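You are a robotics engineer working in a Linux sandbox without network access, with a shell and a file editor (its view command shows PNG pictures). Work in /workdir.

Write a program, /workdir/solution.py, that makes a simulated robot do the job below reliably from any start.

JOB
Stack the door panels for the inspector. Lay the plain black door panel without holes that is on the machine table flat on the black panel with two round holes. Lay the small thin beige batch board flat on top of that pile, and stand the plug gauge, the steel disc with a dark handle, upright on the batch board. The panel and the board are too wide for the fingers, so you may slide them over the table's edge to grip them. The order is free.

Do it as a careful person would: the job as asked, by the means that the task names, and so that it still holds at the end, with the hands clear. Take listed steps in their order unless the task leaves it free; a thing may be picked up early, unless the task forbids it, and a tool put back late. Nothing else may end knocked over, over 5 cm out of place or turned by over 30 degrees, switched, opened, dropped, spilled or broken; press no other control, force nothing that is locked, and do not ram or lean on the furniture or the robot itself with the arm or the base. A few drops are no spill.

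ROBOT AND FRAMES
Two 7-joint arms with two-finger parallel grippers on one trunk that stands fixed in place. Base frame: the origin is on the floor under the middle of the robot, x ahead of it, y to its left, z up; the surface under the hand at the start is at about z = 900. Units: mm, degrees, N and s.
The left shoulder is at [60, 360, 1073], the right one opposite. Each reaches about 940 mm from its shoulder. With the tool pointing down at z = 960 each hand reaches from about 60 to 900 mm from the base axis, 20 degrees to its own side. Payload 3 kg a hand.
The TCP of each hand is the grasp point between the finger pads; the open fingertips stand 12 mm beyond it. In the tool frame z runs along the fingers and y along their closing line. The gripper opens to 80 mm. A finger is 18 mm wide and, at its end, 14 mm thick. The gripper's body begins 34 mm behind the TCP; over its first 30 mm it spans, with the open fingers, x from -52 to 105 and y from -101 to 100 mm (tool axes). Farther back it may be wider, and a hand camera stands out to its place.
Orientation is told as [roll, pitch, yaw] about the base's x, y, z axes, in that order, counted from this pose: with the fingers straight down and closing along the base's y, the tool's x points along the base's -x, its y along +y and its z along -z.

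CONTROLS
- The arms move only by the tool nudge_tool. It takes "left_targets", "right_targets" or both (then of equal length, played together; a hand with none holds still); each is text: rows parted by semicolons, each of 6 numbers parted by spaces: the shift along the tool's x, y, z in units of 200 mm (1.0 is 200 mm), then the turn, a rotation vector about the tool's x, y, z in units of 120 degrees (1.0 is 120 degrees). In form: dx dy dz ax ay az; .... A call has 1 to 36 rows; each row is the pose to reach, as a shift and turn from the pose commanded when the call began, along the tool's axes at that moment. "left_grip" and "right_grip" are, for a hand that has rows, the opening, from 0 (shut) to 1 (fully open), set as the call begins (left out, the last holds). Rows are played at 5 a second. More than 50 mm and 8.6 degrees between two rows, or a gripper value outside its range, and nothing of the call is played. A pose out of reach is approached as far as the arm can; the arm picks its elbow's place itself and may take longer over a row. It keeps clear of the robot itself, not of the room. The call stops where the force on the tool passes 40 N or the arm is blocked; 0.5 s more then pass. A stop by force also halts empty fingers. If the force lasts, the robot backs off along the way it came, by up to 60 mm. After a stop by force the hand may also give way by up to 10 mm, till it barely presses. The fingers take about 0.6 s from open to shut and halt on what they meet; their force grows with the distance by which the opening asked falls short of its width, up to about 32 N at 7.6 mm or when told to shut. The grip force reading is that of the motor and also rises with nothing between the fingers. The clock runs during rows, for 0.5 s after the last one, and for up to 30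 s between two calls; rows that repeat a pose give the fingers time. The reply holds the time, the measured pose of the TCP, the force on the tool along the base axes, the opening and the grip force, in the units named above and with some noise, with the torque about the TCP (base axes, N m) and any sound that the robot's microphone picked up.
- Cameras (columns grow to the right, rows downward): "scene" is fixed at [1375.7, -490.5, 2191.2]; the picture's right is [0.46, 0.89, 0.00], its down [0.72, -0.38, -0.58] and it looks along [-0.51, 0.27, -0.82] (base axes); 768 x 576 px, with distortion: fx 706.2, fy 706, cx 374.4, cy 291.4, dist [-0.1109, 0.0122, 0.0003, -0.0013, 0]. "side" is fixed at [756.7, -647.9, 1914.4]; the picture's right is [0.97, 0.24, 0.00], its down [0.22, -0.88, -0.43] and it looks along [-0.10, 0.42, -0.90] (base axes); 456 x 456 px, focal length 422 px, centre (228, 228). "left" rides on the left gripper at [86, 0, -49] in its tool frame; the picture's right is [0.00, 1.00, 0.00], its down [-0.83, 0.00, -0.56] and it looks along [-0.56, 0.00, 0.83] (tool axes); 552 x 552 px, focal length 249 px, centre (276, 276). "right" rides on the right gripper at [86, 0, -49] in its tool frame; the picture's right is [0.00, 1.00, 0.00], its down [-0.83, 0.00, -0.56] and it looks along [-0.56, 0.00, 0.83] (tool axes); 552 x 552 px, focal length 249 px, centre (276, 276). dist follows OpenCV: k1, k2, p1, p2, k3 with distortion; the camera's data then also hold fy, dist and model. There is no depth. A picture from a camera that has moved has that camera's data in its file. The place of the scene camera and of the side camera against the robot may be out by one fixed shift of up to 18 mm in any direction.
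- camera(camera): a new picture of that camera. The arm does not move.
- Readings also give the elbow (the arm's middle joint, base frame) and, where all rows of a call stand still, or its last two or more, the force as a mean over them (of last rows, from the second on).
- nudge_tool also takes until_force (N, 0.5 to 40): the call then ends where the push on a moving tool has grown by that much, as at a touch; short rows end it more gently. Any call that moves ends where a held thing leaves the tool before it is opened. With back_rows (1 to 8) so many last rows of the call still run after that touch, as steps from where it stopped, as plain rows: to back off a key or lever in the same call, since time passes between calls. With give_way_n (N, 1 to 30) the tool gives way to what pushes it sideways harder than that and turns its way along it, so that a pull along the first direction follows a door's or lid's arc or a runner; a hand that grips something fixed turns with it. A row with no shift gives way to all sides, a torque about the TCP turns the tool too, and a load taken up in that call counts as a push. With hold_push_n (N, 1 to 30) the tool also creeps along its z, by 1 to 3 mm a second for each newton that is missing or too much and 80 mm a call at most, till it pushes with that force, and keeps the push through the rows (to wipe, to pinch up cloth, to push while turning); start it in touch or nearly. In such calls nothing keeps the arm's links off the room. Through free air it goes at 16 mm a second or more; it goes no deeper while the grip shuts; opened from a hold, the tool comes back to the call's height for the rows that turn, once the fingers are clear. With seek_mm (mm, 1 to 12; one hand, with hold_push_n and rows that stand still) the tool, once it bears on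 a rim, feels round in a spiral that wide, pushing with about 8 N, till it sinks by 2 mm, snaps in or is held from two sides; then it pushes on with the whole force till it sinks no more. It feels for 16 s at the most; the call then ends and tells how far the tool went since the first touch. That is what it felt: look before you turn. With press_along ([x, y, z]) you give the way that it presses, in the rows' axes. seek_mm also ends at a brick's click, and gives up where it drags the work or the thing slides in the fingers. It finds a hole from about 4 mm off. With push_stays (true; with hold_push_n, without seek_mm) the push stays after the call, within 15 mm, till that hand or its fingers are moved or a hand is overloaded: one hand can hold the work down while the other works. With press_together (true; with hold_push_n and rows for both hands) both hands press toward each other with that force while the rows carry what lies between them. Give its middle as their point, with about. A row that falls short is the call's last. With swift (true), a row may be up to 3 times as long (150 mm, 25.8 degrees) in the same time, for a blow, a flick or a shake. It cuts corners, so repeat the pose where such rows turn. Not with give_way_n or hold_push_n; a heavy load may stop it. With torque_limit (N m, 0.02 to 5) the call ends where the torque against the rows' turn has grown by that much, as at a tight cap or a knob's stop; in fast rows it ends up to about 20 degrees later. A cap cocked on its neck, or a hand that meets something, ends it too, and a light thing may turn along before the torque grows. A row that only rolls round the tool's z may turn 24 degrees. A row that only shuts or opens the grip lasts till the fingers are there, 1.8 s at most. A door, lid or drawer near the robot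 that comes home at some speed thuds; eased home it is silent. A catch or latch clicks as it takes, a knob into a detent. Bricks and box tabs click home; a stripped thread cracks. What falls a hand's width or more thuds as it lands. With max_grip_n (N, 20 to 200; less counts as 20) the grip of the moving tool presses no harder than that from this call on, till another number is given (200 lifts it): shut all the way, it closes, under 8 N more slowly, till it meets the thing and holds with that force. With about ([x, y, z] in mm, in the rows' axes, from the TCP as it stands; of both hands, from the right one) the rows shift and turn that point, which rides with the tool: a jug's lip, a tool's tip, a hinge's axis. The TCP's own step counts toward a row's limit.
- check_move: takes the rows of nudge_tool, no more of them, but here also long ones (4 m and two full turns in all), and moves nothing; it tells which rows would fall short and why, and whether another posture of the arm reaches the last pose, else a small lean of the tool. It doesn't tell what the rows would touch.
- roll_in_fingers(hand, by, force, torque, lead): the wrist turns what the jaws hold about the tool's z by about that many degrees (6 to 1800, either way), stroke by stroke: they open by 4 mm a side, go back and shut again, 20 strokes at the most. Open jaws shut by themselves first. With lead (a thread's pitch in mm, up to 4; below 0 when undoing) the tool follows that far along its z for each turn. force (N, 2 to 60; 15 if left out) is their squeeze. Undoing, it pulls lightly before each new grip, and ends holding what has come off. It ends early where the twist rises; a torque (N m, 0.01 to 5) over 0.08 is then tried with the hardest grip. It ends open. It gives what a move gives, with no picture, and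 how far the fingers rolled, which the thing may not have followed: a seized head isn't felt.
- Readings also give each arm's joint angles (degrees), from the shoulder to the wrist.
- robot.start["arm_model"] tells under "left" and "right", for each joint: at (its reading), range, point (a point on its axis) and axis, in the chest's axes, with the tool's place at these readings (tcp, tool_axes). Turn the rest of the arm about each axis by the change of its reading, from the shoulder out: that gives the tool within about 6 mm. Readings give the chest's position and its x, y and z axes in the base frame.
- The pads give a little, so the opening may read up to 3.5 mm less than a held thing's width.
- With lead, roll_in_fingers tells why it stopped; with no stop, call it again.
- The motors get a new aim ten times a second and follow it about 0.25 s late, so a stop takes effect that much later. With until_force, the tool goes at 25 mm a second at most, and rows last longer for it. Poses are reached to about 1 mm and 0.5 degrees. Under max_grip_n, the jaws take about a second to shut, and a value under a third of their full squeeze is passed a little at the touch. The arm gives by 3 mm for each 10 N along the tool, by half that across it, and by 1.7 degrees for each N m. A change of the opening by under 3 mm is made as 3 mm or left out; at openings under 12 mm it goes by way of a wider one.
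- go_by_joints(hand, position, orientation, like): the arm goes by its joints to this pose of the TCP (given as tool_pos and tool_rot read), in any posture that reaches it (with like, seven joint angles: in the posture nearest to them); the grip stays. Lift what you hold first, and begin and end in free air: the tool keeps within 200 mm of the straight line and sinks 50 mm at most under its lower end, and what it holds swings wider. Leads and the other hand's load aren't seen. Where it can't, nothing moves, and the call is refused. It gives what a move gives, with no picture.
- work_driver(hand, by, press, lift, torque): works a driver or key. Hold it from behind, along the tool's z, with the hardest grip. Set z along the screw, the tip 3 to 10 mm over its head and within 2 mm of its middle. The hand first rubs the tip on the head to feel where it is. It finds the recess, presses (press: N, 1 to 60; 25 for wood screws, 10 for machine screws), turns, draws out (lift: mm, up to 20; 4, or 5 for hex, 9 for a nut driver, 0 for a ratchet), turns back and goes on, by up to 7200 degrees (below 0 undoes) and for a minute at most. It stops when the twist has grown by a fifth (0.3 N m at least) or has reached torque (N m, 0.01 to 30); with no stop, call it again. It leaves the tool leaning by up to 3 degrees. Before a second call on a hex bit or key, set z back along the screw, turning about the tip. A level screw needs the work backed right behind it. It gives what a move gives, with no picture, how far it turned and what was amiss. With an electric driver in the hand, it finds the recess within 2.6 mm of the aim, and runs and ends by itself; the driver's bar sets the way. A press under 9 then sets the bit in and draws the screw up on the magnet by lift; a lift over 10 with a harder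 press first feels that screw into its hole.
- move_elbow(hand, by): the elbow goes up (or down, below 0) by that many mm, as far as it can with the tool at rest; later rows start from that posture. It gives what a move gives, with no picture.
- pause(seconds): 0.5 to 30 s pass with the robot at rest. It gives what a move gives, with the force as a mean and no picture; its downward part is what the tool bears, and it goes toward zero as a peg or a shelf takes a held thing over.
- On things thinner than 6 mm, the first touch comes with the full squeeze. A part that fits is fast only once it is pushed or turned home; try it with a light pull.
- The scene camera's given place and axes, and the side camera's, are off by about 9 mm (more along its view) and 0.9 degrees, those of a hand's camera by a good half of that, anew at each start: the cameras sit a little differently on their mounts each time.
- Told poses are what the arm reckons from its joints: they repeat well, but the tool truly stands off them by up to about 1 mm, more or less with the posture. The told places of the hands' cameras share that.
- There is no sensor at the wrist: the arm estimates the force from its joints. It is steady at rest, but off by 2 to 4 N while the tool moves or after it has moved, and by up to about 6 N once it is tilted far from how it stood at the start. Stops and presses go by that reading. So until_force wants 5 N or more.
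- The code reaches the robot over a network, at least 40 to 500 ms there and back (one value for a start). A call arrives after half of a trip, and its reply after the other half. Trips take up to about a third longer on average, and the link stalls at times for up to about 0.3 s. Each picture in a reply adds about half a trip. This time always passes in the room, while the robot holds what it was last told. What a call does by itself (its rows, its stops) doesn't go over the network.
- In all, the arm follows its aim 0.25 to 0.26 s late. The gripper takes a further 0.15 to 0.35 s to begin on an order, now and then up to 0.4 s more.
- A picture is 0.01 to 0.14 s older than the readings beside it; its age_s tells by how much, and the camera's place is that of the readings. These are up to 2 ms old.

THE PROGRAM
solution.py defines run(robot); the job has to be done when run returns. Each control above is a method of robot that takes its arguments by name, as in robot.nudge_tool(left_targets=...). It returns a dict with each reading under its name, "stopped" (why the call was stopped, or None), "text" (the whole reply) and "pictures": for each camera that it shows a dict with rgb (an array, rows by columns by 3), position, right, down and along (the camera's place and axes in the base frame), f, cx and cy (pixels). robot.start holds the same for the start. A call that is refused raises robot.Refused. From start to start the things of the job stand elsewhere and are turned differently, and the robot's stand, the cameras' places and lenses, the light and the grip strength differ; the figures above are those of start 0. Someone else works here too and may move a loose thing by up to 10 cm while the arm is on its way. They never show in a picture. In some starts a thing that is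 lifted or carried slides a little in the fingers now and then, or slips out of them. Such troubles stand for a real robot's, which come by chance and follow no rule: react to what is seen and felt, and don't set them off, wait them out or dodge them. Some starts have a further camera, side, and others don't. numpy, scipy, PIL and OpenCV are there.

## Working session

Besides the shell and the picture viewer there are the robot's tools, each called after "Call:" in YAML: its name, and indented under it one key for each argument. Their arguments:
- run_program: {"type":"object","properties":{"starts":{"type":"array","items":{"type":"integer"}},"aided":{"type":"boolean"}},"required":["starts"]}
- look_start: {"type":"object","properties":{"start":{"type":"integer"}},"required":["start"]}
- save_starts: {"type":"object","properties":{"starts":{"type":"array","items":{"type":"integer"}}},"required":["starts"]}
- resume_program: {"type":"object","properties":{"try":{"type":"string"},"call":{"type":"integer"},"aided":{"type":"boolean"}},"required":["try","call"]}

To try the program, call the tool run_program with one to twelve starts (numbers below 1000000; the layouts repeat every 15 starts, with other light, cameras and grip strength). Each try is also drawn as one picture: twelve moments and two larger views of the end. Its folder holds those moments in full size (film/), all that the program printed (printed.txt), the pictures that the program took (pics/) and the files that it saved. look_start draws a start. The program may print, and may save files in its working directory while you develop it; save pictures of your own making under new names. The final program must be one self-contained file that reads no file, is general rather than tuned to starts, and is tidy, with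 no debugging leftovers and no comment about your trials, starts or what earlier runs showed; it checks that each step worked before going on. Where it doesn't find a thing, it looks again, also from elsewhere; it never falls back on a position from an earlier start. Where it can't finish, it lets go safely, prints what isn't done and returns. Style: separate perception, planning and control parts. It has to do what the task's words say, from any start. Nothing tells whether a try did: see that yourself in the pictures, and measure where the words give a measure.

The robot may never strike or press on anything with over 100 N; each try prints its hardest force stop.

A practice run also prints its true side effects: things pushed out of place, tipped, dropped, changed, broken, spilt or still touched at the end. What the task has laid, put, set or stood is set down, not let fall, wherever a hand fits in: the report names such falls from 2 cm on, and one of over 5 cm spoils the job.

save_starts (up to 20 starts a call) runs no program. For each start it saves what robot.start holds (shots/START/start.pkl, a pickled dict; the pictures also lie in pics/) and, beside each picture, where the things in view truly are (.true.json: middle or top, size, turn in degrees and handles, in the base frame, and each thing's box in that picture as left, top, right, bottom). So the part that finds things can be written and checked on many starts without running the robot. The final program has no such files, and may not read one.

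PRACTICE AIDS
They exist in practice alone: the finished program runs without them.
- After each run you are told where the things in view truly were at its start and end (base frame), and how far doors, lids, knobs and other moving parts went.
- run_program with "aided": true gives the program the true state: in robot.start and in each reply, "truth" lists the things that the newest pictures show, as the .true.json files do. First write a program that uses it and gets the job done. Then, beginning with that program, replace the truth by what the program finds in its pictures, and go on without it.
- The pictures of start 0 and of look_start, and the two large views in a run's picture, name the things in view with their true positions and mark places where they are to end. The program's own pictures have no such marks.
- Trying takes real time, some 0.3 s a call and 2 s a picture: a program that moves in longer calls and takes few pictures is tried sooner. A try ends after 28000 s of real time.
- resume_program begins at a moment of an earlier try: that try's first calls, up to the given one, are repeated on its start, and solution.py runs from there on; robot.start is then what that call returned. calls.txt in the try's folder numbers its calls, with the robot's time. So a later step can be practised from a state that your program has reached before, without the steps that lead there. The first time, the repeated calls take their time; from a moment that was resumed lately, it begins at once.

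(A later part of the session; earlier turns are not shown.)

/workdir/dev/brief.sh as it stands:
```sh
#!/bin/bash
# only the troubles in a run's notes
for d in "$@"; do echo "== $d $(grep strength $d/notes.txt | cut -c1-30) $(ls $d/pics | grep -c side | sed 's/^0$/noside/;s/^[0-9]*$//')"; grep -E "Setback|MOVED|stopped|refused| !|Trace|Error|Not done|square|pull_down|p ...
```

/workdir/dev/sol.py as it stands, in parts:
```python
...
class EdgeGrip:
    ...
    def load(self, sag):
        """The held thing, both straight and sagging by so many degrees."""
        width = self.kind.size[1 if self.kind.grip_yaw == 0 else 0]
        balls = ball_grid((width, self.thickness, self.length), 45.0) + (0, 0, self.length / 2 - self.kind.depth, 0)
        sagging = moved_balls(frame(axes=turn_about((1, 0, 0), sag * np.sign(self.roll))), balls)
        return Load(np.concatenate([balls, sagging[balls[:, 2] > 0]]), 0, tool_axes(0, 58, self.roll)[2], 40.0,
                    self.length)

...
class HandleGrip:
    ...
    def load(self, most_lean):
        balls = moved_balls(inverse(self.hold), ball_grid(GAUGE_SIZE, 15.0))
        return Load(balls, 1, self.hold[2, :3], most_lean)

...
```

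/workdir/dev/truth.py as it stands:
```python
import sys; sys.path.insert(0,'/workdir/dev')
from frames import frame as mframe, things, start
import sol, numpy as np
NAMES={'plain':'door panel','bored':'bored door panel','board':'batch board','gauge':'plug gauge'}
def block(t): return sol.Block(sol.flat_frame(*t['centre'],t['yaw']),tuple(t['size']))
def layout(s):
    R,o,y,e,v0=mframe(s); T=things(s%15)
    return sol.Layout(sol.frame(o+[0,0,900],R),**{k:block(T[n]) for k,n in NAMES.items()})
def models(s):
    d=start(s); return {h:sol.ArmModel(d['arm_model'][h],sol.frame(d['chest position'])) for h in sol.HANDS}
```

```bash
cd /workdir; W=130 dev/brief.sh runs/033_*; python3 dev/slips.py runs/033_* 2>&1 | cut -c1-170 | head -20
```

```text
== runs/033_start211 strength [29.0, 26.1] 
   [48] stopped in row 6 (left hand): the held thing left the tool; the commanded pose is now the measured one
   [108] MOVED bored [351.0, -622.0, 909.0] -> [351.0, -628.0, 909.0] 14.0 12.0 0
   refused go_by_joints it found no way there; nothing moved
   refused go_by_joints it found no way there; nothing moved
   refused go_by_joints it found no way there; nothing moved
   refused go_by_joints it found no way there; nothing moved
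   refused go_by_joints it found no way there; nothing moved
   refused go_by_joints it found no way there; nothing moved
   refused go_by_joints it found no way there; nothing moved
   refused go_by_joints it found no way there; nothing moved
   refused go_by_joints it found no way there; nothing moved
   refused go_by_joints it found no way there; nothing moved
   refused go_by_joints it found no way there; nothing moved
   refused go_by_joints it found no way there; nothing moved
Setback: the right arm does not follow its way.
   [136] see : bored+ [350, -630, 909, 11] err -2,2,0 0.0 | held plain [333.0, -571.0, 1038.0] tilt 56 | gauge* [556, -448, 938, 0
STEP deliver  286.6
   [142] see R: held plain [326.0, -600.0, 1050.0] tilt 50 | gauge* [556, -448, 938, 0] err -6,6,0 0.0 !
   [158] see R: bored* [349, -631, 909, 11] err -3,2,0 -0.3 | plain* [328, -632, 927, -161] err -1,1,0 -0.9 | gauge* [557, -448, 9
STEP square ('plain',) 327.1
   [164] see R: gauge* [557, -448, 938, 0] err -5,6,0 0.0 !
   [171] stopped in row 4 (right hand): force at 40 N 
   [180] see R: plain* [348, -629, 927, -169] err -1,2,0 -0.2 | gauge* [557, -448, 938, 0] err -5,6,0 0.0 !
   [186] see R: gauge* [557, -448, 938, 0] err -5,6,0 0.0 !
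   [196] see R: board* [0, -776, 902, -9] err -0,1,-1 0.2 | gauge* [557, -448, 938, 0] err -5,6,0 0.0 !
   [202] see R: gauge* [558, -448, 938, 0] err -4,6,0 0.0 !
   [213] see R: board* [-45, -794, 902, -28] err 0,0,-1 0.3 | gauge* [557, -448, 938, 0] err -5,6,0 0.0 !
   [218] see R: gauge* [558, -448, 938, 0] err -4,6,0 0.0 !
   [257] stopped in row 4 (right hand): the held thing left the tool; the commanded pose is now the measured one
Setback: the held thing has slipped out of the fingers.
== runs/033_start300 strength [20.1, 19.9] 
   [59] stopped in row 12 (left hand): force at 40 N 
STEP square ('plain',) 214.4
   [133] stopped in row 10 (left hand): force at 40 N 
   [134] stopped in row 4 (left hand): force at 40 N 
== runs/033_start302 strength [29.9, 32.5] 
STEP square ('plain',) 391.8
   [190] MOVED board [887.0, 117.0, 903.0] -> [934.0, 160.0, 903.0] 89.0 90.0 0
   [191] MOVED board [934.0, 160.0, 903.0] -> [954.0, 178.0, 903.0] 90.0 90.0 0
Setback: the batch board is not where it was taken to be.
== runs/033_start303 strength [32.0, 33.1] 
   [97] MOVED board [91.0, -632.0, 903.0] -> [83.0, -683.0, 903.0] -62.0 -62.0 0
Setback: the batch board is not where it was taken to be.
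== runs/033_start304 strength [27.0, 24.4] 
   [45] stopped in row 10 (right hand): force at 40 N 
   [127] stopped in row 5 (right hand): the held thing left the tool; the commanded pose is now the measured one
Setback: the held thing has slipped out of the fingers.
== runs/033_start305 strength [23.0, 23.0] 
   [15] see : bored* [665, -150, 909, 108] err -1,6,0 0.0 !
   [28] see L: bored* [665, -151, 909, 108] err -1,5,0 -0.1 !
   [30] stopped in row 10 (left hand): force at 40 N 
   [31] stopped in row 4 (left hand): force at 40 N 
   [36] stopped in row 5 (left hand): force at 40 N 
   [50] see L: bored* [665, -151, 909, 108] err -1,5,0 -0.1 ! | plain* [541, 291, 909, 105] err -1,1,0 0.4
STEP square ('plain',) 215.2
   [114] stopped in row 10 (right hand): force at 40 N 
   [159] stopped in row 5 (right hand): the held thing left the tool; the commanded pose is now the measured one
Setback: the held thing has slipped out of the fingers.
== runs/033_start307 strength [29.6, 32.1] 
   [46] stopped in row 6 (left hand): the held thing left the tool; the commanded pose is now the measured one
STEP square ('plain',) 245.0
   [155] MOVED board [188.0, -706.0, 903.0] -> [192.0, -732.0, 903.0] 155.0 155.0 0
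   [156] MOVED board [192.0, -732.0, 903.0] -> [200.0, -784.0, 903.0] 155.0 155.0 0
Setback: the batch board is not where it was taken to be.
== runs/033_start308 strength [30.9, 29.9] 
STEP square ('plain',) 237.3
== runs/033_start310 strength [21.8, 21.8] 
== runs/033_start312 strength [34.0, 33.6] 
   [52] stopped in row 4 (left hand): force at 40 N 
   [53] stopped in row 4 (left hand): force at 40 N 
== runs/033_start313 strength [24.4, 24.3] 
== runs/033_start314 strength [34.9, 21.6] 
Setback: the right arm has not come into the planned posture.
STEP square ('plain',) 234.1
   [103] stopped in row 10 (right hand): force at 40 N 
   [104] stopped in row 4 (right hand): force at 40 N 
   [105] stopped in row 4 (right hand): force at 40 N 
   [118] see R: bored* [719, -278, 909, 179] err -1,0,0 2.3 ! | plain* [719, -273, 927, 2] err -0,-1,0 0.0
   [125] see R: bored* [719, -278, 909, 179] err -1,0,0 2.2 !
   [135] see R: bored* [719, -278, 909, 179] err -1,0,0 2.2 ! | board* [370, -591, 903, 30] err -2,-0,0 0.4
   [145] see R: bored* [719, -278, 909, 179] err -1,0,0 2.2 !
   [154] see R: bored* [719, -277, 909, 179] err -1,1,0 2.3 ! | held board [735.0, -269.0, 1034.0] tilt 50
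   [167] see R: bored* [719, -278, 909, 179] err -1,0,0 2.3 ! | board* [717, -275, 937, 12] err -1,-2,1 -0.0
   [173] see R: bored* [719, -277, 909, 179] err -1,1,0 2.3 !
   [180] see R: bored* [719, -277, 909, 179] err -1,1,0 2.3 ! | held gauge [718.0, -275.0, 1013.0] tilt 0
   [190] see R: bored* [719, -277, 909, 179] err -1,1,0 2.3 ! | gauge* [717, -275, 978, 0] err -1,-1,1 0.0
   [200] see : bored* [719, -277, 909, 179] err -1,1,0 2.3 !
033_start211 257 gauge nudge dt 1.5 before ([217, -234, 80], 0) tcp moved [7, -77, 21] tcp z 117 landed ([221, -272, 38], 0)
033_start304 127 board nudge dt 2.0 before ([85, -892, 101], 50) tcp moved [40, 59, 15] tcp z 160 landed ([80, -877, 3], 0)
033_start305 159 board nudge dt 10.3 before ([160, -547, 135], 50) tcp moved [0, -1, -27] tcp z 152 landed ([171, -565, 36], 0)
```

```bash
cd /workdir; cat parts/00_head.py parts/46_sight.py parts/56_looks.py parts/45_belief.py
```

```text
"""Stack two door panels, a batch board and a plug gauge on a boring machine's table."""

import copy
import itertools
import math
from contextlib import contextmanager
from dataclasses import dataclass, field, replace
from functools import cached_property, partial

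import cv2
import numpy as np
from scipy import linalg, ndimage, optimize, spatial
from scipy.sparse import csgraph, csr_matrix
from scipy.spatial.transform import Rotation
# ======================================================================================
# Perception: keeping track of the machine and the things
# ======================================================================================

DEBUG = 0  # DEV
HIDING_PARTS = ("near bit", "far bit", "near head", "far head", "head carriers", "carrier arms", "control box", "gantry")
WORK_AREA = ((-10, 630), (-1300, 600))          # in the machine frame: where a thing is searched for


def hand_hiders(model, posture, tool, opening):
    """The boxes and the balls that hide what lies behind an arm and its hand."""
    fingers = [Block.spanning(tool, (-20, 13), sorted((side * (opening / 2 - 3), side * 105)), (-60, 15))
               for side in (1, -1)]
    return fingers, np.concatenate([robot_balls(model, posture), moved_balls(tool, HAND_BALLS)]) + (0, 0, 0, 10)


def machine_places():
    """All the ways that the machine may stand before the robot."""
    yaws, distances, shifts = np.meshgrid(np.arange(-90, 91, 2.5), np.arange(225, 700, 25), np.arange(-400, 1100, 25))
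    origins = turn_about(UP, yaws.ravel())[:, :2, :2] @ np.column_stack([distances.ravel(), shifts.ravel()])[..., None]
    return np.column_stack([origins[..., 0], yaws.ravel()])


@dataclass(frozen=True)
class Guess:
    """A pose in which something may be, and what each picture shows there."""
    pose: np.ndarray
    sightings: list

    @property
    def evidence(self):
        return sum(max(sighting.evidence, sighting.evidence / 4) for sighting in self.sightings)

    @property
    def good(self):
        return sorted((sighting for sighting in self.sightings if sighting.is_good), key=lambda one: -one.evidence)

    @property
    def whole(self):
        return [sighting for sighting in self.good if sighting.is_whole]


class Finder:
    """Finds the machine or one of the things in the pictures of one glance."""

    def __init__(self, name, layout, views, depths):
        """depths tell for each view what robot and machine hide."""
        self.name, self.layout, self.views, self.bare_depths = name, layout, views, depths
        upper = [thing.grown(3) for thing in (layout.things().values() if name == "machine" else layout.above(name))]
        self.depths = [np.where(np.isfinite(view.box_depths(upper)), 0, depth) for view, depth in zip(views, depths)]

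    def matchers(self, pose):
        shape = SHAPES[self.name] if is_upright(pose) else LYING_GAUGE
        return [Matcher(view, shape, rest_of(pose), depths) for view, depths in zip(self.views, self.depths)]

    def check(self, pose, reach=50.0):
        """What the pictures show at a pose, or clearly enough within reach of it."""
        sightings = []
        for matcher in self.matchers(pose):
            close = matcher.near(place_of(pose), 10.0)
            wide = matcher.near(place_of(pose), reach) if close.quality < 0.95 and close.extent and reach > 10 else close
            sightings.append(wide if wide.is_whole and wide.evidence > 1.1 * close.evidence + 5 else close)
        guess = Guess(pose, sightings)
        return Guess(pose, [replace(one, quality=0.0) for one in sightings]) if self._is_other_panel(guess) else guess

    def _is_other_panel(self, guess):
        """Whether what is taken for the plain panel fits the bored one better."""
        bored = self.layout.bored
        if self.name != "plain" or bored is None or not bored.covers(guess.pose[:3, 3]):
            return False
        other = Finder("bored", self.layout.without("plain"), self.views, self.bare_depths)
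        return other.check(bored.pose, 10.0).evidence > max(0.0, guess.evidence)

    def machine_guess(self):
        matchers, places = self.matchers(frame(TABLE_HEIGHT * UP)), machine_places()
        evidence = sum(matcher.evidence(places, 20.0, every=3) for matcher in matchers)
        return max((Guess(place_frames(place[None], TABLE_HEIGHT)[0], [matcher.near(place, 50.0) for matcher in matchers])
                    for place in distinct(places, evidence, (70, 70, 6), 16)), key=lambda guess: guess.evidence)

    def thing_guesses(self, numbers, around, radius, raised, lying=False):
        """The most likely poses within a radius, by the views with these numbers; if raised, on other things too."""
        stride = (LYING_GAUGE if lying else SHAPES[self.name]).stride
        grid = np.array(np.meshgrid(*(np.arange(*span, stride) for span in WORK_AREA), [0])).reshape(3, -1).T
        middles = apply(self.layout.machine, grid)
        middles = middles[np.linalg.norm((middles - around)[:, :2], axis=1) < radius]
        middles = middles[Obstacles.of(Layout(self.layout.machine), ("table",)).distance(middles + 5 * UP) > 0]
        floors = np.round((self.layout.floor_under(self.name, middles) - TABLE_HEIGHT) / 6) * 6
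        on_table = Layout(self.layout.machine).resting_pose(self.name, np.zeros(3), lying)
        found = []
        for floor in np.unique(floors if raised else 0):
            rest = shifted(on_table, floor * UP)
            for matcher in np.array(self.matchers(rest))[numbers]:
                found += [(matcher.sighting(place), rest)
                          for place in matcher.likely_places(middles[floors == floor])]
        found = sorted((pair for pair in found if pair[0].quality > 0.6 and pair[0].share > 0.4),
                       key=lambda pair: -pair[0].evidence)
        return [self.check(moved_to(rest, sighting.place)) for sighting, rest in found[:4]]

    def other_rests(self, guess):
        """The guess tried on the bare table, as the things under it would carry it and, if it lies, end for end."""
        place, lying = guess.good[0].place if guess.good else place_of(guess.pose), not is_upright(guess.pose)
        poses = [guess.pose] + [moved_to(guess.pose, place + 180 * UP)] * lying
        for layout in (self.layout, Layout(self.layout.machine)):
            pose = layout.resting_pose(self.name, place, lying)
            if all(np.any(np.greater(pose_gap(rest_of(pose), rest_of(other)), (3.0, 1.5))) for other in poses):
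                poses.append(pose)
        return [self.check(pose) for pose in poses[1:]]


class Sight:
    """Keeps the layout up to date from the pictures that it is given."""

    NEAR = 550.0                # a hand's camera this near shows a thing well
    FARTHEST_MOVE = 140.0       # of a thing that the robot has not touched

    def __init__(self):
        self.belief = Belief()
        self.rests = {}         # height and tilt of all that has a place
        self.held = None
        self.handled = {}       # thing: the number of glances since the robot last moved it
        self.has_machine = False

    @property
    def layout(self):
        poses = {name: moved_to(rest, self.belief[name]) for name, rest in self.rests.items()}
        doubt = max(0.0, 4 * self.belief.spread("machine")[:2].max() - 12) if "machine" in poses else 0.0
        return Layout(poses.get("machine"), doubt=doubt,
                      **{name: Block(poses[name], size) for name, size in SIZES.items() if name in poses})

    def is_sure(self, name):
        """Whether a thing has been seen from close by since it was last moved, or cannot be seen any better."""
        if name not in self.rests or self.layout.is_covered(name):
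            return name in self.rests
        close = sum(self._is_close(sighting) and sighting.is_whole for sighting in self.belief.sightings_of(name))
        return close >= (1 if is_upright(self.rests[name]) else 2) and self.belief.spread(name)[:2].max() < 5

    def _is_close(self, sighting):
        return sighting.camera in HANDS and sighting.distance < self.NEAR

    def is_seen(self, name):
        """Whether a thing has been seen at all since it was last moved."""
        return name in self.rests and bool(self.belief.sightings_of(name))

    def expect(self, name, pose):
        """Takes note that a thing has been moved to about that pose; None if it is in a hand."""
        self.held = name if pose is None else None
        self.handled[name] = 0
        self.rests.pop(name, None)
        if pose is not None:
            self._begin(name, pose)

    def _begin(self, name, pose):
        self.belief.begin(name, place_of(pose))
        self.rests[name] = rest_of(pose)

    def calibrate(self, hand, picture, opening):
        """Learns from a picture of the fingers how a hand's camera sits."""
        shift = hand_camera_shift(View(hand, picture, np.zeros(6)), opening)
        if shift is not None:
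            self.belief.begin(hand, [*shift, 0, 0, 0], Belief.MEASURED_MOUNT)

    def study(self, pictures, blocks, balls):
        """Takes in the pictures of one glance; the boxes and balls are those of the robot and its load.

        The things come before the machine: where several cameras show them, they tell how these sit.
        """
        self.handled = {name: glances + 1 for name, glances in self.handled.items()}
        views = [View(camera, picture, self.belief.mount(camera)) for camera, picture in pictures.items()
                 if picture["position"][2] > TABLE_HEIGHT + 50]
        robot = [np.minimum(view.box_depths(blocks), view.ball_depths(balls)) for view in views]
        if "machine" not in self.rests:
            self._begin("machine", self._finder("machine", views, robot).machine_guess().pose)
        parts = [self.layout.part(name).grown(0.85 * MACHINE_PARTS[name][3]) for name in HIDING_PARTS]
        depths = [np.minimum(depth, view.box_depths(parts)) for view, depth in zip(views, robot)]
        for name in sorted(SIZES, key=self.layout.is_covered):
            if name != self.held:
                follow = self._follow_covered if self.layout.is_covered(name) else self._follow
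                follow(self._finder(name, views, depths))
        self._follow_machine(self._finder("machine", views, robot))

    def _finder(self, name, views, depths):
        for view in views:
            view.error = self.belief.mount(view.camera)
        return Finder(name, self.layout, views, depths)

    def _follow_machine(self, finder):
        """Searches for the machine until two glances have shown it in the same place."""
        guess = finder.check(self.layout.machine, 10.0 + self.layout.doubt) if self.is_seen("machine") else None
        if not self.has_machine:
            best = finder.machine_guess()
            self.has_machine = guess is not None and best.evidence < 1.1 * max(guess.evidence, 0.0) + 50
            if not self.has_machine:
                print("   machine", np.round(place_of(best.pose)), round(best.evidence), guess and round(guess.evidence))  # DEV
                guess = best
                self._begin("machine", best.pose)
        # a fixed camera shows so much of the machine that some of it is always hidden or off
        self.belief.add("machine", [replace(one, calibrates=False) for one in guess.sightings
                                    if one.extent > 150 and one.quality > (0.72 if one.camera in HANDS else 0.45)])

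    def _follow_covered(self, finder):
        """Little shows of a covered thing, so it keeps its place unless another fits far better."""
        pose = getattr(finder.layout, finder.name).pose
        poses = [moved_to(pose, matcher.near(place_of(pose), self.FARTHEST_MOVE).place) for matcher in finder.matchers(pose)]
        others = [finder.check(other, 10.0) for other in poses if np.any(np.greater(pose_gap(pose, other), (20, 8)))]
        best = max(others, key=lambda guess: guess.evidence, default=None)
        print("   covered", best and round(best.evidence), round(finder.check(pose, 10.0).evidence)) if DEBUG else 0  # DEV
        if best and best.good and best.evidence > 1.3 * max(0.0, finder.check(pose, 10.0).evidence) + 60:
            self._begin(finder.name, best.pose)
            self.belief.add(finder.name, best.good)

    def _follow(self, finder):
        name, thing, sure = finder.name, getattr(finder.layout, finder.name), self.is_sure(finder.name)
        known = thing and finder.check(thing.pose)
        best = self._search(finder, known, sure)
        if best and best.good:
            if DEBUG and sure and (best is not known or self.belief.surprise(name, best.whole or best.good) > 4.5):  # DEV
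                print("   moved", name, best is known, [(one.camera, np.round(one.place - self.belief[name], 1).tolist(), round(float(one.quality), 2), round(float(one.share), 2), round(self.belief.surprise(name, [one]), 1)) for one in best.good])  # DEV
            if best is not known or sure and self.belief.surprise(name, best.whole or best.good) > 4.5:
                self._begin(name, moved_to(best.pose, (best.whole or best.good)[0].place))
            self.belief.add(name, best.good)
        elif sure and self._is_missed(name, known):
            self._begin(name, thing.pose)

    def _search(self, finder, known, sure):
        """The best guess at a thing: the known one, unless it is in doubt and another is clearly better."""
        name, best = finder.name, known

        def consider(guesses):
            least = 1.05 * max(0.0, best.evidence) + 12 if best else 0.0
            return max((guess for guess in guesses if guess.whole and guess.evidence > least
                        and finder.layout.depth_of(guess.pose[:3, 3]) > 0), key=lambda guess: guess.evidence, default=best)

        if sure:
            numbers = [number for number, one in enumerate(known.sightings) if one.share > 0.4 and not one.is_good]
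        else:
            numbers = list(range(len(finder.views)))
        around = known.pose[:3, 3] if known else 0.0
        radius = self.FARTHEST_MOVE * (1 if sure else 1 + self.handled.get(name, np.inf))
        for lying in (False, True)[:1 + (name == "gauge" and (sure or name in self.handled))]:
            numbers = [number for number in numbers if not lying or finder.views[number].camera in HANDS]
            if numbers and not (best and any(map(self._is_close, best.whole))):
                best = consider(finder.thing_guesses(numbers, around, radius, name in self.handled, lying))
        return consider(finder.other_rests(best)) if best and not (sure and best is known) else best

    def _is_missed(self, name, guess):
        """Whether a camera that ought to show a thing at its place clearly does not."""
        witnesses = {sighting.camera for sighting in self.belief.sightings_of(name)} - set(HANDS)
        return any(one.share > 0.4 and one.quality < 0.3 and (self._is_close(one) or one.camera in witnesses)
                   for one in guess.sightings)
# ======================================================================================
# Planning: where to look from
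# ======================================================================================

SIGHT_LINE = np.array([-0.293, 0.0, 0.956])     # in the tool frame: the middle of what the fingers leave free
PATCHES = [((depth, depth + 320), (along, along + 380), (0, 20))        # of the table, in the machine frame
           for depth in (0, 280) for along in range(-1300, 300, 380)]


class Search:
    """The looks that have been spent on a thing since it was last known, and where to look next."""

    def __init__(self):
        self.targets, self.eyes = [], []
        self.patches = list(PATCHES)

    @property
    def is_exhausted(self):
        return not self.patches

    def has_dwelt_on(self, thing):
        return sum(np.linalg.norm(target.middle - thing.middle) < 60 for target in self.targets) >= 3

    def next_target(self, layout, name):
        """The thing where it is thought to be; when that has not helped, the patches of the table from near to far."""
        thing = getattr(layout, name)
        if thing is not None and not self.has_dwelt_on(thing):
            self.targets.append(thing)
            return thing
        near = np.array([450, 0, TABLE_HEIGHT]) if thing is None else thing.middle
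        self.patches.sort(key=lambda patch: np.linalg.norm(Block.spanning(layout.machine, *patch).middle - near))
        return Block.spanning(layout.machine, *self.patches.pop(0))


def look_fits(space, target, shun):
    """Fits that show a box to the hand's camera, from places well away from the shunned ones."""
    points = np.concatenate([target.outline(), [target.outline().mean(0)]])
    middle, distance, courses = points.mean(0), 190 + max(target.size) / 2.5, []
    for heading, (pitch, roll), farther in itertools.product(
            range(0, 360, 30), ((90, 0), (75, 0), (60, 0), (73, 180), (55, 180), (40, 180), (25, 180)), (0, -70, 70)):
        axes = tool_axes(heading, pitch, roll)
        sight = axes @ SIGHT_LINE
        eye = middle - (distance + farther) * sight
        cost = math.degrees(math.acos(-sight[2])) / 1.5 + abs(farther) / 7
        cost += sum(max(0.0, 0.8 * distance - np.linalg.norm(eye - place)) for place in shun)
        rays = points + np.linspace(0.1, 1, 24)[:, None, None] * (eye - points)
        cost += 150 * (space.room.distance(rays) < 0).any(0).mean()
        courses.append(Course({"look": [frame(eye - axes @ HAND_CAMERA[:3, 3], axes)]}, cost))
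    gaps = space.hand_clearance(np.array([course.steps[0] for course in courses]))
    return fit_courses(space, [course for course, gap in zip(courses, gaps) if gap >= AMPLE + 10], most=4)
# ======================================================================================
# Perception: putting the sightings together
# ======================================================================================

class Belief:
    """The errors of the cameras' mounts and the places of machine and things that fit all sightings best.

    Each time that a thing has been moved, its new place is a new unknown.
    """

    FIXED_MOUNT = (10, 10, 13, 0.7, 0.7, 0.7)       # spreads, in mm and degrees
    HAND_MOUNT = (3.5, 3.5, 6.5, 0.35, 0.35, 0.35)
    MEASURED_MOUNT = (0.9, 0.9, 1.2, 0.35, 0.35, 0.35)
    NEW_PLACE = (60, 60, 20)
    SIGHTING = (1.0, 1.0, 0.25)                     # of the error that the edges of one sighting share

    def __init__(self):
        self.guess, self.spreads = np.zeros(0), np.zeros(0)
        self.mean, self.covariance = np.zeros(0), np.zeros((0, 0))
        self.parts = {}                 # camera or thing: which of the unknowns are now its own
        self.sightings = {}             # key: the unknowns of the place, the sighting

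    def __getitem__(self, name):
        return self.mean[self.parts[name]]

    def begin(self, name, guess, spreads=NEW_PLACE):
        self.parts[name] = len(self.guess) + np.arange(len(guess))
        self.guess, self.spreads = np.append(self.guess, guess), np.append(self.spreads, spreads)
        self.mean = np.append(self.mean, guess)
        self.covariance = linalg.block_diag(self.covariance, np.diag(np.square(spreads)))

    def mount(self, camera):
        if camera not in self.parts:
            self.begin(camera, np.zeros(6), self.HAND_MOUNT if camera in HANDS else self.FIXED_MOUNT)
        return self[camera]

    def spread(self, name):
        return np.sqrt(np.diag(self.covariance)[self.parts[name]])

    def sightings_of(self, name):
        return [sighting for part, sighting in self.sightings.values() if part is self.parts[name]]

    def _equations(self, parts_and_sightings):
        """How sightings depend on the unknowns and by how much they are off, in standard deviations."""
        slopes, offs = np.zeros((len(parts_and_sightings), 3, len(self.mean))), []
        for slope, (part, sighting) in zip(slopes, parts_and_sightings):
            mount, covariance = self.parts[sighting.camera], sighting.covariance + np.diag(np.square(self.SIGHTING))
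            if not sighting.calibrates:
                covariance += sighting.sensitivity @ self.covariance[np.ix_(mount, mount)] @ sighting.sensitivity.T
            scale = np.linalg.inv(np.linalg.cholesky(covariance))
            slope[:, part], slope[:, mount] = scale, sighting.calibrates * scale @ sighting.sensitivity
            off = sighting.place - self.mean[part] - sighting.sensitivity @ (self.mean[mount] - sighting.error)
            offs.append(scale @ (off[0], off[1], wrap(off[2])))
        return slopes.reshape(-1, len(self.mean)), np.concatenate(offs)

    def surprise(self, name, sightings):
        """By how many standard deviations sightings show a thing away from its place."""
        slopes, offs = self._equations([(self.parts[name], sighting) for sighting in sightings])
        staying = slopes @ self.covariance @ slopes.T + np.eye(len(offs))
        freedom = 100 * slopes[:, self.parts[name]]
        return math.sqrt(abs(offs @ (np.linalg.solve(staying, offs) - np.linalg.solve(staying + freedom @ freedom.T, offs))))

    def add(self, name, sightings):
        """Takes sightings in; those that do not agree with the rest count for little."""
        if not sightings:
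            return
        part = self.parts[name]
        for sighting in sightings:
            key = len(self.sightings) if sighting.camera in HANDS else (sighting.camera, part[0])
            if key not in self.sightings or sighting.evidence > 0.8 * self.sightings[key][1].evidence:
                self.sightings[key] = part, sighting
        slopes, offs = self._equations(list(self.sightings.values()))
        weights, start = np.ones(len(offs)), self.mean
        for _ in range(6):
            self.covariance = np.linalg.inv((slopes.T * weights) @ slopes + np.diag(self.spreads ** -2.0))
            change = self.covariance @ (slopes.T @ (weights * offs) + (self.guess - start) / self.spreads ** 2)
            left = (offs - slopes @ change).reshape(-1, 3)
            weights = np.repeat(1 / (1 + dot(left, left) / 9), 3)
        self.mean = start + change
```

```bash
cd /workdir; sed -n '/STEP fetch_flat/,$p' runs/033_start211/notes.txt | grep -v refused | cut -c1-170 | sed -n 1,40p; sed -n '95,145p' runs/033_start211/calls.txt | cut -c1-110
```

```text
STEP fetch_flat ('plain',) 60.4
  stroke left pinches 15 steps; cost 82 cl 20 from thing [100.  87.  19.]
   [48] stopped in row 6 (left hand): the held thing left the tool; the commanded pose is now the measured one
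  slid 1.1 [0. 0. 0.] 45.1 [-1.0, 0.2, 0.0]
STEP look_for ('plain',) 127.6
   [58] see L: plain* [695, -158, 909, 92] err -1,-2,0 -0.8
STEP fetch_flat ('plain',) 135.2
  stroke left pinches 13 steps; cost 69 cl 25 from thing [50. 88. 19.]
  slid 1.0 [ 0.2 -0.1 -0.2] 49.4 [0.0, 2.2, -1.1]
STEP look_for ('plain',) 187.9
   [80] see L: plain* [533, -240, 909, 31] err -1,-2,0 0.3
STEP fetch_flat ('plain',) 191.9
  transfer right {'roll': -90, 'tilt': 50} 22 24 0.0
held 18.0 37.9 [-1.8, 0.8, -1.9]
lifted 18.0 38.0 [0.1, -1.0, -10.6]
   [108] MOVED bored [351.0, -622.0, 909.0] -> [351.0, -628.0, 909.0] 14.0 12.0 0
Setback: the right arm does not follow its way.
   [136] see : bored+ [350, -630, 909, 11] err -2,2,0 0.0 | held plain [333.0, -571.0, 1038.0] tilt 56 | gauge* [556, -448, 938, 0] err -6,6,0 0.0 !
STEP deliver  286.6
   [142] see R: held plain [326.0, -600.0, 1050.0] tilt 50 | gauge* [556, -448, 938, 0] err -6,6,0 0.0 !
landed 18.1 [0.0, 3.9, -3.1]
lowered 18.0 [-1.2, 3.6, -4.0]
eased [1.1, 1.5, -0.5]
STEP look_for ('plain',) 320.4
   [158] see R: bored* [349, -631, 909, 11] err -3,2,0 -0.3 | plain* [328, -632, 927, -161] err -1,1,0 -0.9 | gauge* [557, -448, 938, 0] err -5,6,0 0.0 !
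STEP square ('plain',) 327.1
   [164] see R: gauge* [557, -448, 938, 0] err -5,6,0 0.0 !
  stroke right pinches 2 steps; cost 76 cl 44 from thing [-155.   35.   19.]
   [171] stopped in row 4 (right hand): force at 40 N 
  slid -1.0 [-0.2  0.4 -0.8] 49.8 [-0.3, 1.5, -0.7]
STEP look_for ('plain',) 356.1
   [180] see R: plain* [348, -629, 927, -169] err -1,2,0 -0.2 | gauge* [557, -448, 938, 0] err -5,6,0 0.0 !
STEP fetch_flat ('board',) 360.9
   [186] see R: gauge* [557, -448, 938, 0] err -5,6,0 0.0 !
  stroke right presses 5 steps; cost 33 cl 44 from thing [ 0.  0. 15.]
  slid -1.1 [ 0.7 -2.   5.6] 65.5 [3.8, -3.3, 13.1]
STEP look_for ('board',) 390.7
   [196] see R: board* [0, -776, 902, -9] err -0,1,-1 0.2 | gauge* [557, -448, 938, 0] err -5,6,0 0.0 !
STEP fetch_flat ('board',) 394.9
   [202] see R: gauge* [558, -448, 938, 0] err -4,6,0 0.0 !
95 227.3 s go_by_joints
96 229.3 s nudge_tool
97 231.0 s go_by_joints
98 232.6 s go_by_joints
99 234.2 s go_by_joints
100 235.9 s go_by_joints
101 237.3 s nudge_tool
102 237.6 s camera
103 238.1 s camera
104 238.5 s camera
105 242.6 s nudge_tool
106 246.4 s nudge_tool
107 253.6 s nudge_tool
108 256.2 s nudge_tool
109 257.4 s go_by_joints
110 258.6 s go_by_joints
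111 265.9 s nudge_tool
112 267.8 s nudge_tool
113 269.8 s nudge_tool
114 271.7 s nudge_tool
115 273.8 s nudge_tool
116 275.7 s nudge_tool
117 278.4 s nudge_tool
118 280.3 s nudge_tool
119 282.2 s nudge_tool
120 283.7 s nudge_tool
121 285.0 s nudge_tool
122 286.6 s nudge_tool
123 287.3 s camera
124 287.8 s camera
125 291.6 s nudge_tool
126 293.1 s go_by_joints
127 294.5 s go_by_joints
128 294.8 s camera
129 295.3 s camera
130 295.7 s camera
131 299.4 s nudge_tool
132 302.7 s nudge_tool
133 305.3 s nudge_tool
134 307.5 s nudge_tool
135 309.8 s nudge_tool
136 312.0 s nudge_tool
137 315.4 s nudge_tool
138 318.8 s nudge_tool
139 320.4 s nudge_tool
140 322.2 s go_by_joints
141 323.7 s go_by_joints
142 325.4 s go_by_joints
143 327.1 s nudge_tool
144 327.4 s camera
145 327.9 s camera
```

```bash
cd /workdir; cat dev/logview.py; cd dev; python3 logview.py ../runs/033_start211 98 140 "door panel" 2>&1 | cut -c1-220
```

```text
import sys,pickle,numpy as np
log=pickle.load(open(sys.argv[1]+'/log.pkl','rb')); a,b=int(sys.argv[2]),int(sys.argv[3]); n=-1
want=sys.argv[4] if len(sys.argv)>4 else None
for name,args,rep in log:
    if name=='expect':
        if a<=n<b: print('   expect',args)
        continue
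    n+=1
    if not a<=n<=b: continue
    if rep is None: print(n,name,'REFUSED'); continue
    h=args.get('hand') or ('left' if 'left_targets' in args else 'right' if 'right_targets' in args else None)
    tr=[(t['centre'],t['yaw'],t['tilt']) for t in rep.get('truth',[]) if t['name']==want]
    if h is None: print(n,name,args,*tr); continue
    rows=args.get(h+'_targets','').count(';')+1
    print(n,name[:5],h[0],rows if name[0]=='n' else np.round(args.get('like',0)).astype(int).tolist(),'t',rep['time_s'],'p',rep[h+'_tool_pos'],'r',np.round(rep[h+'_tool_rot']).astype(int).tolist(),'F',np.round(rep[h+'_force']).astype(int).tolist(),'w',rep[h+'_width'],*(tr if want else ['q',np.round(rep[h+'_joint angles']).astype(int).tolist()]),(rep['stopped'] or '')[:25])
98 go_by r [53, 14, -21, 111, -25, 71, 6] t 232.6 p [573.1, -125.0, 1016.4] r [-28, 14, 33] F [0, 0, -1] w 79.6 ([534.0, -238.0, 909.0], 31.0, 0) 
99 go_by r [74, 26, -32, 113, -36, 71, 22] t 234.2 p [533.2, -84.2, 941.5] r [-50, 16, 33] F [1, 0, -2] w 79.6 ([534.0, -238.0, 909.0], 31.0, 0) 
100 go_by r [97, 41, -46, 120, -43, 74, 36] t 235.9 p [485.3, -91.1, 907.8] r [-78, 13, 32] F [-1, 1, -3] w 79.6 ([534.0, -238.0, 909.0], 31.0, 0) 
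101 nudge r 3 t 237.3 p [458.7, -117.5, 909.3] r [-90, 0, 32] F [0, 2, 0] w 79.6 ([534.0, -238.0, 909.0], 31.0, 0) 
102 camera {'camera': 'scene'} ([534.0, -238.0, 909.0], 31.0, 0)
103 camera {'camera': 'right'} ([534.0, -238.0, 909.0], 31.0, 0)
104 camera {'camera': 'side'} ([534.0, -238.0, 909.0], 31.0, 0)
   expect plain
105 nudge r 14 t 242.6 p [493.6, -174.6, 909.2] r [-90, 0, 32] F [-3, 5, -1] w 79.6 ([536.0, -241.0, 909.0], 31.0, 0) 
106 nudge r 7 t 246.4 p [494.3, -175.8, 909.1] r [-90, 0, 31] F [-2, 1, -2] w 18.0 ([536.0, -243.0, 910.0], 31.0, 0) 
107 nudge r 28 t 253.6 p [533.3, -240.0, 1098.3] r [-40, 0, 31] F [0, -1, -11] w 18.0 ([561.0, -283.0, 1038.0], 31.0, 50) 
   expect plain
108 nudge r 9 t 256.2 p [511.3, -228.7, 993.2] r [-42, 15, 33] F [-2, 8, 5] w 29.4 ([562.0, -286.0, 956.0], 40.0, 25) 
109 go_by r [126, -2, -97, 134, -46, 69, 17] t 257.4 p [513.1, -230.8, 992.4] r [-42, 15, 32] F [0, 7, 2] w 29.7 ([564.0, -288.0, 956.0], 40.0, 25) 
110 go_by r [129, 1, -100, 134, -44, 67, 16] t 258.6 p [514.4, -233.2, 995.0] r [-42, 15, 32] F [-2, 8, 2] w 29.2 ([565.0, -290.0, 957.0], 40.0, 26) 
111 nudge r 32 t 265.9 p [424.5, -421.2, 1121.4] r [-39, 0, -18] F [0, 2, -11] w 18.0 ([425.0, -479.0, 1054.0], -12.0, 51) 
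112 go_by_joints REFUSED
113 nudge r 4 t 267.8 p [419.1, -441.0, 1112.8] r [-36, 0, -32] F [0, 1, -11] w 18.0 ([408.0, -494.0, 1042.0], -26.0, 54) 
114 go_by_joints REFUSED
115 nudge r 4 t 269.8 p [416.1, -457.2, 1107.8] r [-34, 0, -46] F [0, 2, -11] w 18.0 ([395.0, -503.0, 1035.0], -40.0, 57) 
116 go_by_joints REFUSED
117 nudge r 4 t 271.7 p [414.6, -473.7, 1107.3] r [-31, 0, -60] F [-1, 1, -13] w 18.0 ([385.0, -512.0, 1033.0], -55.0, 59) 
118 go_by_joints REFUSED
119 nudge r 4 t 273.8 p [415.3, -491.6, 1109.6] r [-30, 0, -74] F [0, 2, -12] w 18.0 ([379.0, -521.0, 1034.0], -69.0, 60) 
120 go_by_joints REFUSED
121 nudge r 4 t 275.7 p [411.3, -512.1, 1110.9] r [-29, 0, -88] F [-1, 1, -11] w 18.0 ([370.0, -531.0, 1035.0], -84.0, 61) 
122 go_by_joints REFUSED
123 nudge r 4 t 278.4 p [403.4, -534.4, 1109.2] r [-30, 0, -102] F [0, 2, -10] w 18.0 ([358.0, -543.0, 1033.0], -98.0, 60) 
124 go_by_joints REFUSED
125 nudge r 4 t 280.3 p [393.7, -557.3, 1108.1] r [-31, 0, -117] F [1, 2, -10] w 18.0 ([347.0, -554.0, 1033.0], -112.0, 59) 
126 go_by_joints REFUSED
127 nudge r 3 t 282.2 p [386.4, -574.7, 1108.2] r [-32, 0, -127] F [0, 2, -10] w 18.0 ([340.0, -561.0, 1035.0], -123.0, 58) 
128 go_by_joints REFUSED
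129 nudge r 2 t 283.7 p [381.6, -586.4, 1108.7] r [-33, 0, -134] F [1, 2, -11] w 18.0 ([336.0, -567.0, 1036.0], -129.0, 57) 
130 go_by_joints REFUSED
131 nudge r 1 t 285.0 p [380.0, -592.3, 1109.6] r [-34, 0, -138] F [2, 3, -12] w 18.0 ([335.0, -569.0, 1037.0], -133.0, 57) 
132 go_by_joints REFUSED
133 nudge r 1 t 286.6 p [376.4, -597.9, 1109.7] r [-34, 0, -141] F [0, 3, -10] w 18.0 ([333.0, -571.0, 1038.0], -136.0, 56) 
134 go_by_joints REFUSED
135 camera {'camera': 'scene'} ([333.0, -571.0, 1038.0], -136.0, 56)
136 camera {'camera': 'side'} ([333.0, -571.0, 1038.0], -136.0, 56)
137 nudge r 10 t 291.6 p [353.5, -634.2, 1091.9] r [-45, 0, -160] F [1, 2, -11] w 18.0 ([317.0, -583.0, 1030.0], -154.0, 45) 
138 go_by r [32, 20, -91, 113, 25, 113, 95] t 293.1 p [352.2, -638.7, 1095.0] r [-45, 0, -163] F [0, 1, -12] w 18.0 ([317.0, -587.0, 1033.0], -156.0, 46) 
139 go_by r [32, 33, -100, 111, 34, 118, 91] t 294.5 p [353.6, -649.9, 1116.0] r [-40, 0, -169] F [0, 1, -11] w 18.0 ([326.0, -599.0, 1050.0], -163.0, 50) 
140 camera {'camera': 'scene'} ([326.0, -600.0, 1050.0], -163.0, 50)
```

```bash
cd /workdir/dev; python3 logview.py ../runs/033_start211 100 139 2>&1 | cut -c1-200 | sed 's/ F .* q / q /'; python3 - <<'E'
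import pickle,numpy as np
log=[e for e in pickle.load(open('../runs/033_start211/log.pkl','rb')) if e[0]!='expect']
for n in (112,114,116,120,124,128,134): print(n,np.round(log[n][1]['like']).astype(int),np.round(log[n][1]['position']),np.round(log[n][1]['orientation']))
E
cat ../parts/20_robot_model.py | sed -n 60,182p
```

```text
100 go_by r [97, 41, -46, 120, -43, 74, 36] t 235.9 p [485.3, -91.1, 907.8] r [-78, 13, 32] q [96, 40, -45, 120, -44, 75, 36] 
101 nudge r 3 t 237.3 p [458.7, -117.5, 909.3] r [-90, 0, 32] q [103, 44, -48, 125, -47, 78, 55] 
102 camera {'camera': 'scene'}
103 camera {'camera': 'right'}
104 camera {'camera': 'side'}
   expect plain
105 nudge r 14 t 242.6 p [493.6, -174.6, 909.2] r [-90, 0, 32] q [100, 44, -52, 130, -52, 71, 57] 
106 nudge r 7 t 246.4 p [494.3, -175.8, 909.1] r [-90, 0, 31] q [100, 44, -52, 130, -52, 71, 56] 
107 nudge r 28 t 253.6 p [533.3, -240.0, 1098.3] r [-40, 0, 31] q [98, -29, -61, 131, -65, 84, 30] 
   expect plain
108 nudge r 9 t 256.2 p [511.3, -228.7, 993.2] r [-42, 15, 33] q [122, -9, -89, 133, -54, 74, 24] 
109 go_by r [126, -2, -97, 134, -46, 69, 17] t 257.4 p [513.1, -230.8, 992.4] r [-42, 15, 32] q [124, -3, -93, 134, -50, 70, 21] 
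110 go_by r [129, 1, -100, 134, -44, 67, 16] t 258.6 p [514.4, -233.2, 995.0] r [-42, 15, 32] q [124, 3, -95, 134, -45, 66, 18] 
111 nudge r 32 t 265.9 p [424.5, -421.2, 1121.4] r [-39, 0, -18] q [70, -41, -48, 136, -53, 108, 54] 
112 go_by_joints REFUSED
113 nudge r 4 t 267.8 p [419.1, -441.0, 1112.8] r [-36, 0, -32] q [68, -40, -52, 133, -48, 108, 62] 
114 go_by_joints REFUSED
115 nudge r 4 t 269.8 p [416.1, -457.2, 1107.8] r [-34, 0, -46] q [65, -37, -55, 130, -42, 107, 70] 
116 go_by_joints REFUSED
117 nudge r 4 t 271.7 p [414.6, -473.7, 1107.3] r [-31, 0, -60] q [63, -37, -58, 128, -38, 107, 79] 
118 go_by_joints REFUSED
119 nudge r 4 t 273.8 p [415.3, -491.6, 1109.6] r [-30, 0, -74] q [60, -34, -60, 125, -32, 106, 86] 
120 go_by_joints REFUSED
121 nudge r 4 t 275.7 p [411.3, -512.1, 1110.9] r [-29, 0, -88] q [57, -34, -63, 123, -28, 105, 95] 
122 go_by_joints REFUSED
123 nudge r 4 t 278.4 p [403.4, -534.4, 1109.2] r [-30, 0, -102] q [53, -31, -65, 121, -23, 104, 102] 
124 go_by_joints REFUSED
125 nudge r 4 t 280.3 p [393.7, -557.3, 1108.1] r [-31, 0, -117] q [44, -25, -65, 120, -16, 102, 105] 
126 go_by_joints REFUSED
127 nudge r 3 t 282.2 p [386.4, -574.7, 1108.2] r [-32, 0, -127] q [37, -20, -64, 119, -9, 102, 107] 
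128 go_by_joints REFUSED
129 nudge r 2 t 283.7 p [381.6, -586.4, 1108.7] r [-33, 0, -134] q [34, -18, -65, 119, -6, 101, 110] 
130 go_by_joints REFUSED
131 nudge r 1 t 285.0 p [380.0, -592.3, 1109.6] r [-34, 0, -138] q [33, -17, -66, 118, -5, 102, 111] 
132 go_by_joints REFUSED
133 nudge r 1 t 286.6 p [376.4, -597.9, 1109.7] r [-34, 0, -141] q [31, -16, -66, 118, -3, 102, 112] 
134 go_by_joints REFUSED
135 camera {'camera': 'scene'}
136 camera {'camera': 'side'}
137 nudge r 10 t 291.6 p [353.5, -634.2, 1091.9] r [-45, 0, -160] q [20, 4, -73, 114, 16, 108, 106] 
138 go_by r [32, 20, -91, 113, 25, 113, 95] t 293.1 p [352.2, -638.7, 1095.0] r [-45, 0, -163] q [31, 20, -91, 113, 25, 113, 95] 
139 go_by r [32, 33, -100, 111, 34, 118, 91] t 294.5 p [353.6, -649.9, 1116.0] r [-40, 0, -169] q [32, 34, -100, 111, 34, 118, 91] 
112 [ 125   43 -128  140   -5   75    9] [ 423. -427. 1119.] [-38.  -0. -21.]
114 [ 117   41 -125  137   -1   80   16] [ 418. -445. 1111.] [-35.  -0. -35.]
116 [ 109   39 -123  134    2   85   24] [ 415. -462. 1107.] [-33.  -0. -49.]
120 [  93   35 -118  126    9   94   41] [ 415. -496. 1111.] [-30.  -0. -78.]
124 [  76   34 -113  122   15  101   57] [ 401. -541. 1109.] [ -30.    0. -106.]
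128 [  60   33 -108  118   21  107   71] [ 384. -580. 1108.] [ -33.    0. -131.]
134 [  50   32 -105  115   25  111   79] [ 374. -604. 1110.] [ -35.    0. -145.]
    with np.errstate(invalid="ignore", divide="ignore"):
        spread = np.arccos((wanted - fixed) / np.hypot(cosine, sine))
    return np.arctan2(sine, cosine) + np.array([spread, -spread])


class ArmModel:
    """Kinematics of one arm; every method works on many postures at once."""

    def __init__(self, description, chest):
        self.low, self.high = np.array(description["range"], float).T
        points = apply(chest, description["point"])
        axes = unit(np.array(description["axis"]) @ chest[:3, :3].T)
        tool = chest @ frame(description["tcp"],
                             Rotation.from_matrix(np.array(description["tool_axes"]).T).as_matrix())
        self._set_joints(points, axes, tool)
        links = self.links(-np.array([description["at"]], float))[0]
        self._set_joints(np.array([apply(link, p) for link, p in zip(links, points)]),
                         np.array([link[:3, :3] @ a for link, a in zip(links, axes)]), links[6] @ tool)
        self.shoulder, self.elbow, self.wrist = self.points[[1, 3, 5]]
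        self.ball_links = ARM_BALLS[:, 0].astype(int) - 1
        mirror = (1, -np.sign(self.shoulder[1]), 1)
        self.ball_places = np.column_stack([ARM_BALLS[:, 1:4] * mirror + self.shoulder,
                                            np.ones(len(ARM_BALLS))])

    def _set_joints(self, points, axes, tool):
        self.points, self.axes, self.tool_at_zero = points, axes, tool
        self._twists = np.zeros((7, 4, 4))
        for twist, point, axis in zip(self._twists, points, axes):
            twist[:3, :3] = cross_matrix(axis)
            twist[:3, 3] = -np.cross(axis, point)
        self._twists_squared = self._twists @ self._twists

    def links(self, postures):
        """How each link has moved from where it is with all joints at zero."""
        angles = np.radians(postures)[..., None, None]
        links = np.eye(4) + np.sin(angles) * self._twists + (1 - np.cos(angles)) * self._twists_squared
        for joint in range(1, 7):
            links[:, joint] = links[:, joint - 1] @ links[:, joint]
        return links

    def tools(self, postures):
        return self.links(postures)[:, 6] @ self.tool_at_zero

    def tool(self, posture):
        return self.tools(np.array([posture], float))[0]

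    def balls(self, postures):
        """The middles of the arm's balls and the tool's pose."""
        links = self.links(postures)
        middles = np.einsum("nbij,bj->nbi", links[:, self.ball_links, :3], self.ball_places)
        return middles, links[:, 6] @ self.tool_at_zero

    def limit_margin(self, postures):
        return np.minimum(postures - self.low, self.high - postures).min(-1)

    def solve(self, goals, spacing=8.0, margin=6.0):
        """All postures that reach the goal poses, with the last joint stepped through its range.

        Gives the number of the goal that each posture reaches, and the postures.
        """
        axis = self.axes
        lasts = np.radians(np.arange(self.low[6] + margin, self.high[6] - margin, spacing))[:, None, None]
        undone = np.eye(4) - np.sin(lasts) * self._twists[6] + (1 - np.cos(lasts)) * self._twists_squared[6]
        link = ((goals @ inverse(self.tool_at_zero))[:, None] @ undone).reshape(-1, 4, 4)
        source = np.arange(len(link))
        joints = np.zeros((len(link), 7))
        joints[:, 6] = np.tile(lasts.ravel(), len(goals))

        def branch(joint, angles):
            """Keeps those of the two angles of each posture that the joint can take."""
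            angles = self._into_range(joint, angles)
            side, kept = np.nonzero(np.abs(np.degrees(angles) - (self.low[joint] + self.high[joint]) / 2)
                                    < (self.high[joint] - self.low[joint]) / 2 - margin)
            branched = joints[kept]
            branched[:, joint] = angles[side, kept]
            return source[kept], branched, kept

        upper, fore = self.shoulder - self.elbow, self.wrist - self.elbow
        reach = link[:, :3, :3] @ self.wrist + link[:, :3, 3] - self.shoulder
        source, joints, _ = branch(3, angles_for(axis[3], fore, upper,
                                                 (upper @ upper + fore @ fore - dot(reach, reach)) / 2))
        from_hand = -np.einsum("nij,ni->nj", link[source, :3, :3], reach[source])
        from_forearm = turned(axis[3], -joints[:, 3], upper) - fore
        source, joints, kept = branch(5, angles_for(axis[5], from_hand, axis[4], from_forearm @ axis[4]))
        joints[:, 4] = angle_about(axis[4], turned(axis[5], joints[:, 5], from_hand[kept]), from_forearm[kept])
        ball = np.array([axis[2], axis[1]])[:, None]
        for joint in (3, 4, 5):
            ball = turned(axis[joint], -joints[:, joint], ball)
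        along, across = np.einsum("nij,knj->kni", link[source, :3, :3], ball)
        source, joints, kept = branch(1, angles_for(axis[1], axis[2], axis[0], along @ axis[0]))
        joints[:, 0] = angle_about(axis[0], turned(axis[1], joints[:, 1], axis[2]), along[kept])
        joints[:, 2] = angle_about(axis[2], axis[1], turned(axis[1], -joints[:, 1],
                                                            turned(axis[0], -joints[:, 0], across[kept])))
        postures = np.degrees(self._into_range(slice(None), joints))
        inside = self.limit_margin(postures) >= margin - 1e-6
        return source[inside] // len(lasts), postures[inside]

    def _into_range(self, joint, angles):
        middle = np.radians(self.low[joint] + self.high[joint]) / 2
        return middle + wrap(angles - middle, 2 * math.pi)

    def track(self, postures, goals):
        """The postures after a short step to the goal poses, and the strain of that step.

        Like the arm's controller, this moves the joints as little as it can. The strain is the
        most that a joint turns for 40 mm or 7 degrees of the tool, and infinite if it falls behind.
        """
        before, sizes = postures, []
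        for _ in range(3):
            links = self.links(postures)
            tools = links[:, 6] @ self.tool_at_zero
            axes = np.einsum("njab,jb->nja", links[:, :, :3, :3], self.axes)
            points = np.einsum("njab,jb->nja", links[:, :, :3, :3], self.points) + links[:, :, :3, 3]
            jacobian = np.concatenate([np.cross(axes, tools[:, None, :3, 3] - points) / 1000, axes], axis=2)
            turn = goals[..., :3, :3] @ tools[:, :3, :3].transpose(0, 2, 1)
            error = np.concatenate([(goals[..., :3, 3] - tools[:, :3, 3]) / 1000,
                                    (turn[:, [2, 0, 1], [1, 2, 0]] - turn[:, [1, 2, 0], [2, 0, 1]]) / 2], axis=1)
            square = jacobian.transpose(0, 2, 1) @ jacobian + 1e-4 * np.eye(6)
            motion = (jacobian @ np.linalg.solve(square, error[..., None]))[..., 0]
            postures = postures + np.clip(np.degrees(motion), -40, 40)
            sizes.append(np.linalg.norm(error / np.repeat([0.04, 0.12], 3), axis=1))
        strain = np.abs(postures - before).max(1) / np.maximum(sizes[0], 0.3)
        return postures, np.where(sizes[-1] < 0.05, strain, np.inf)
```

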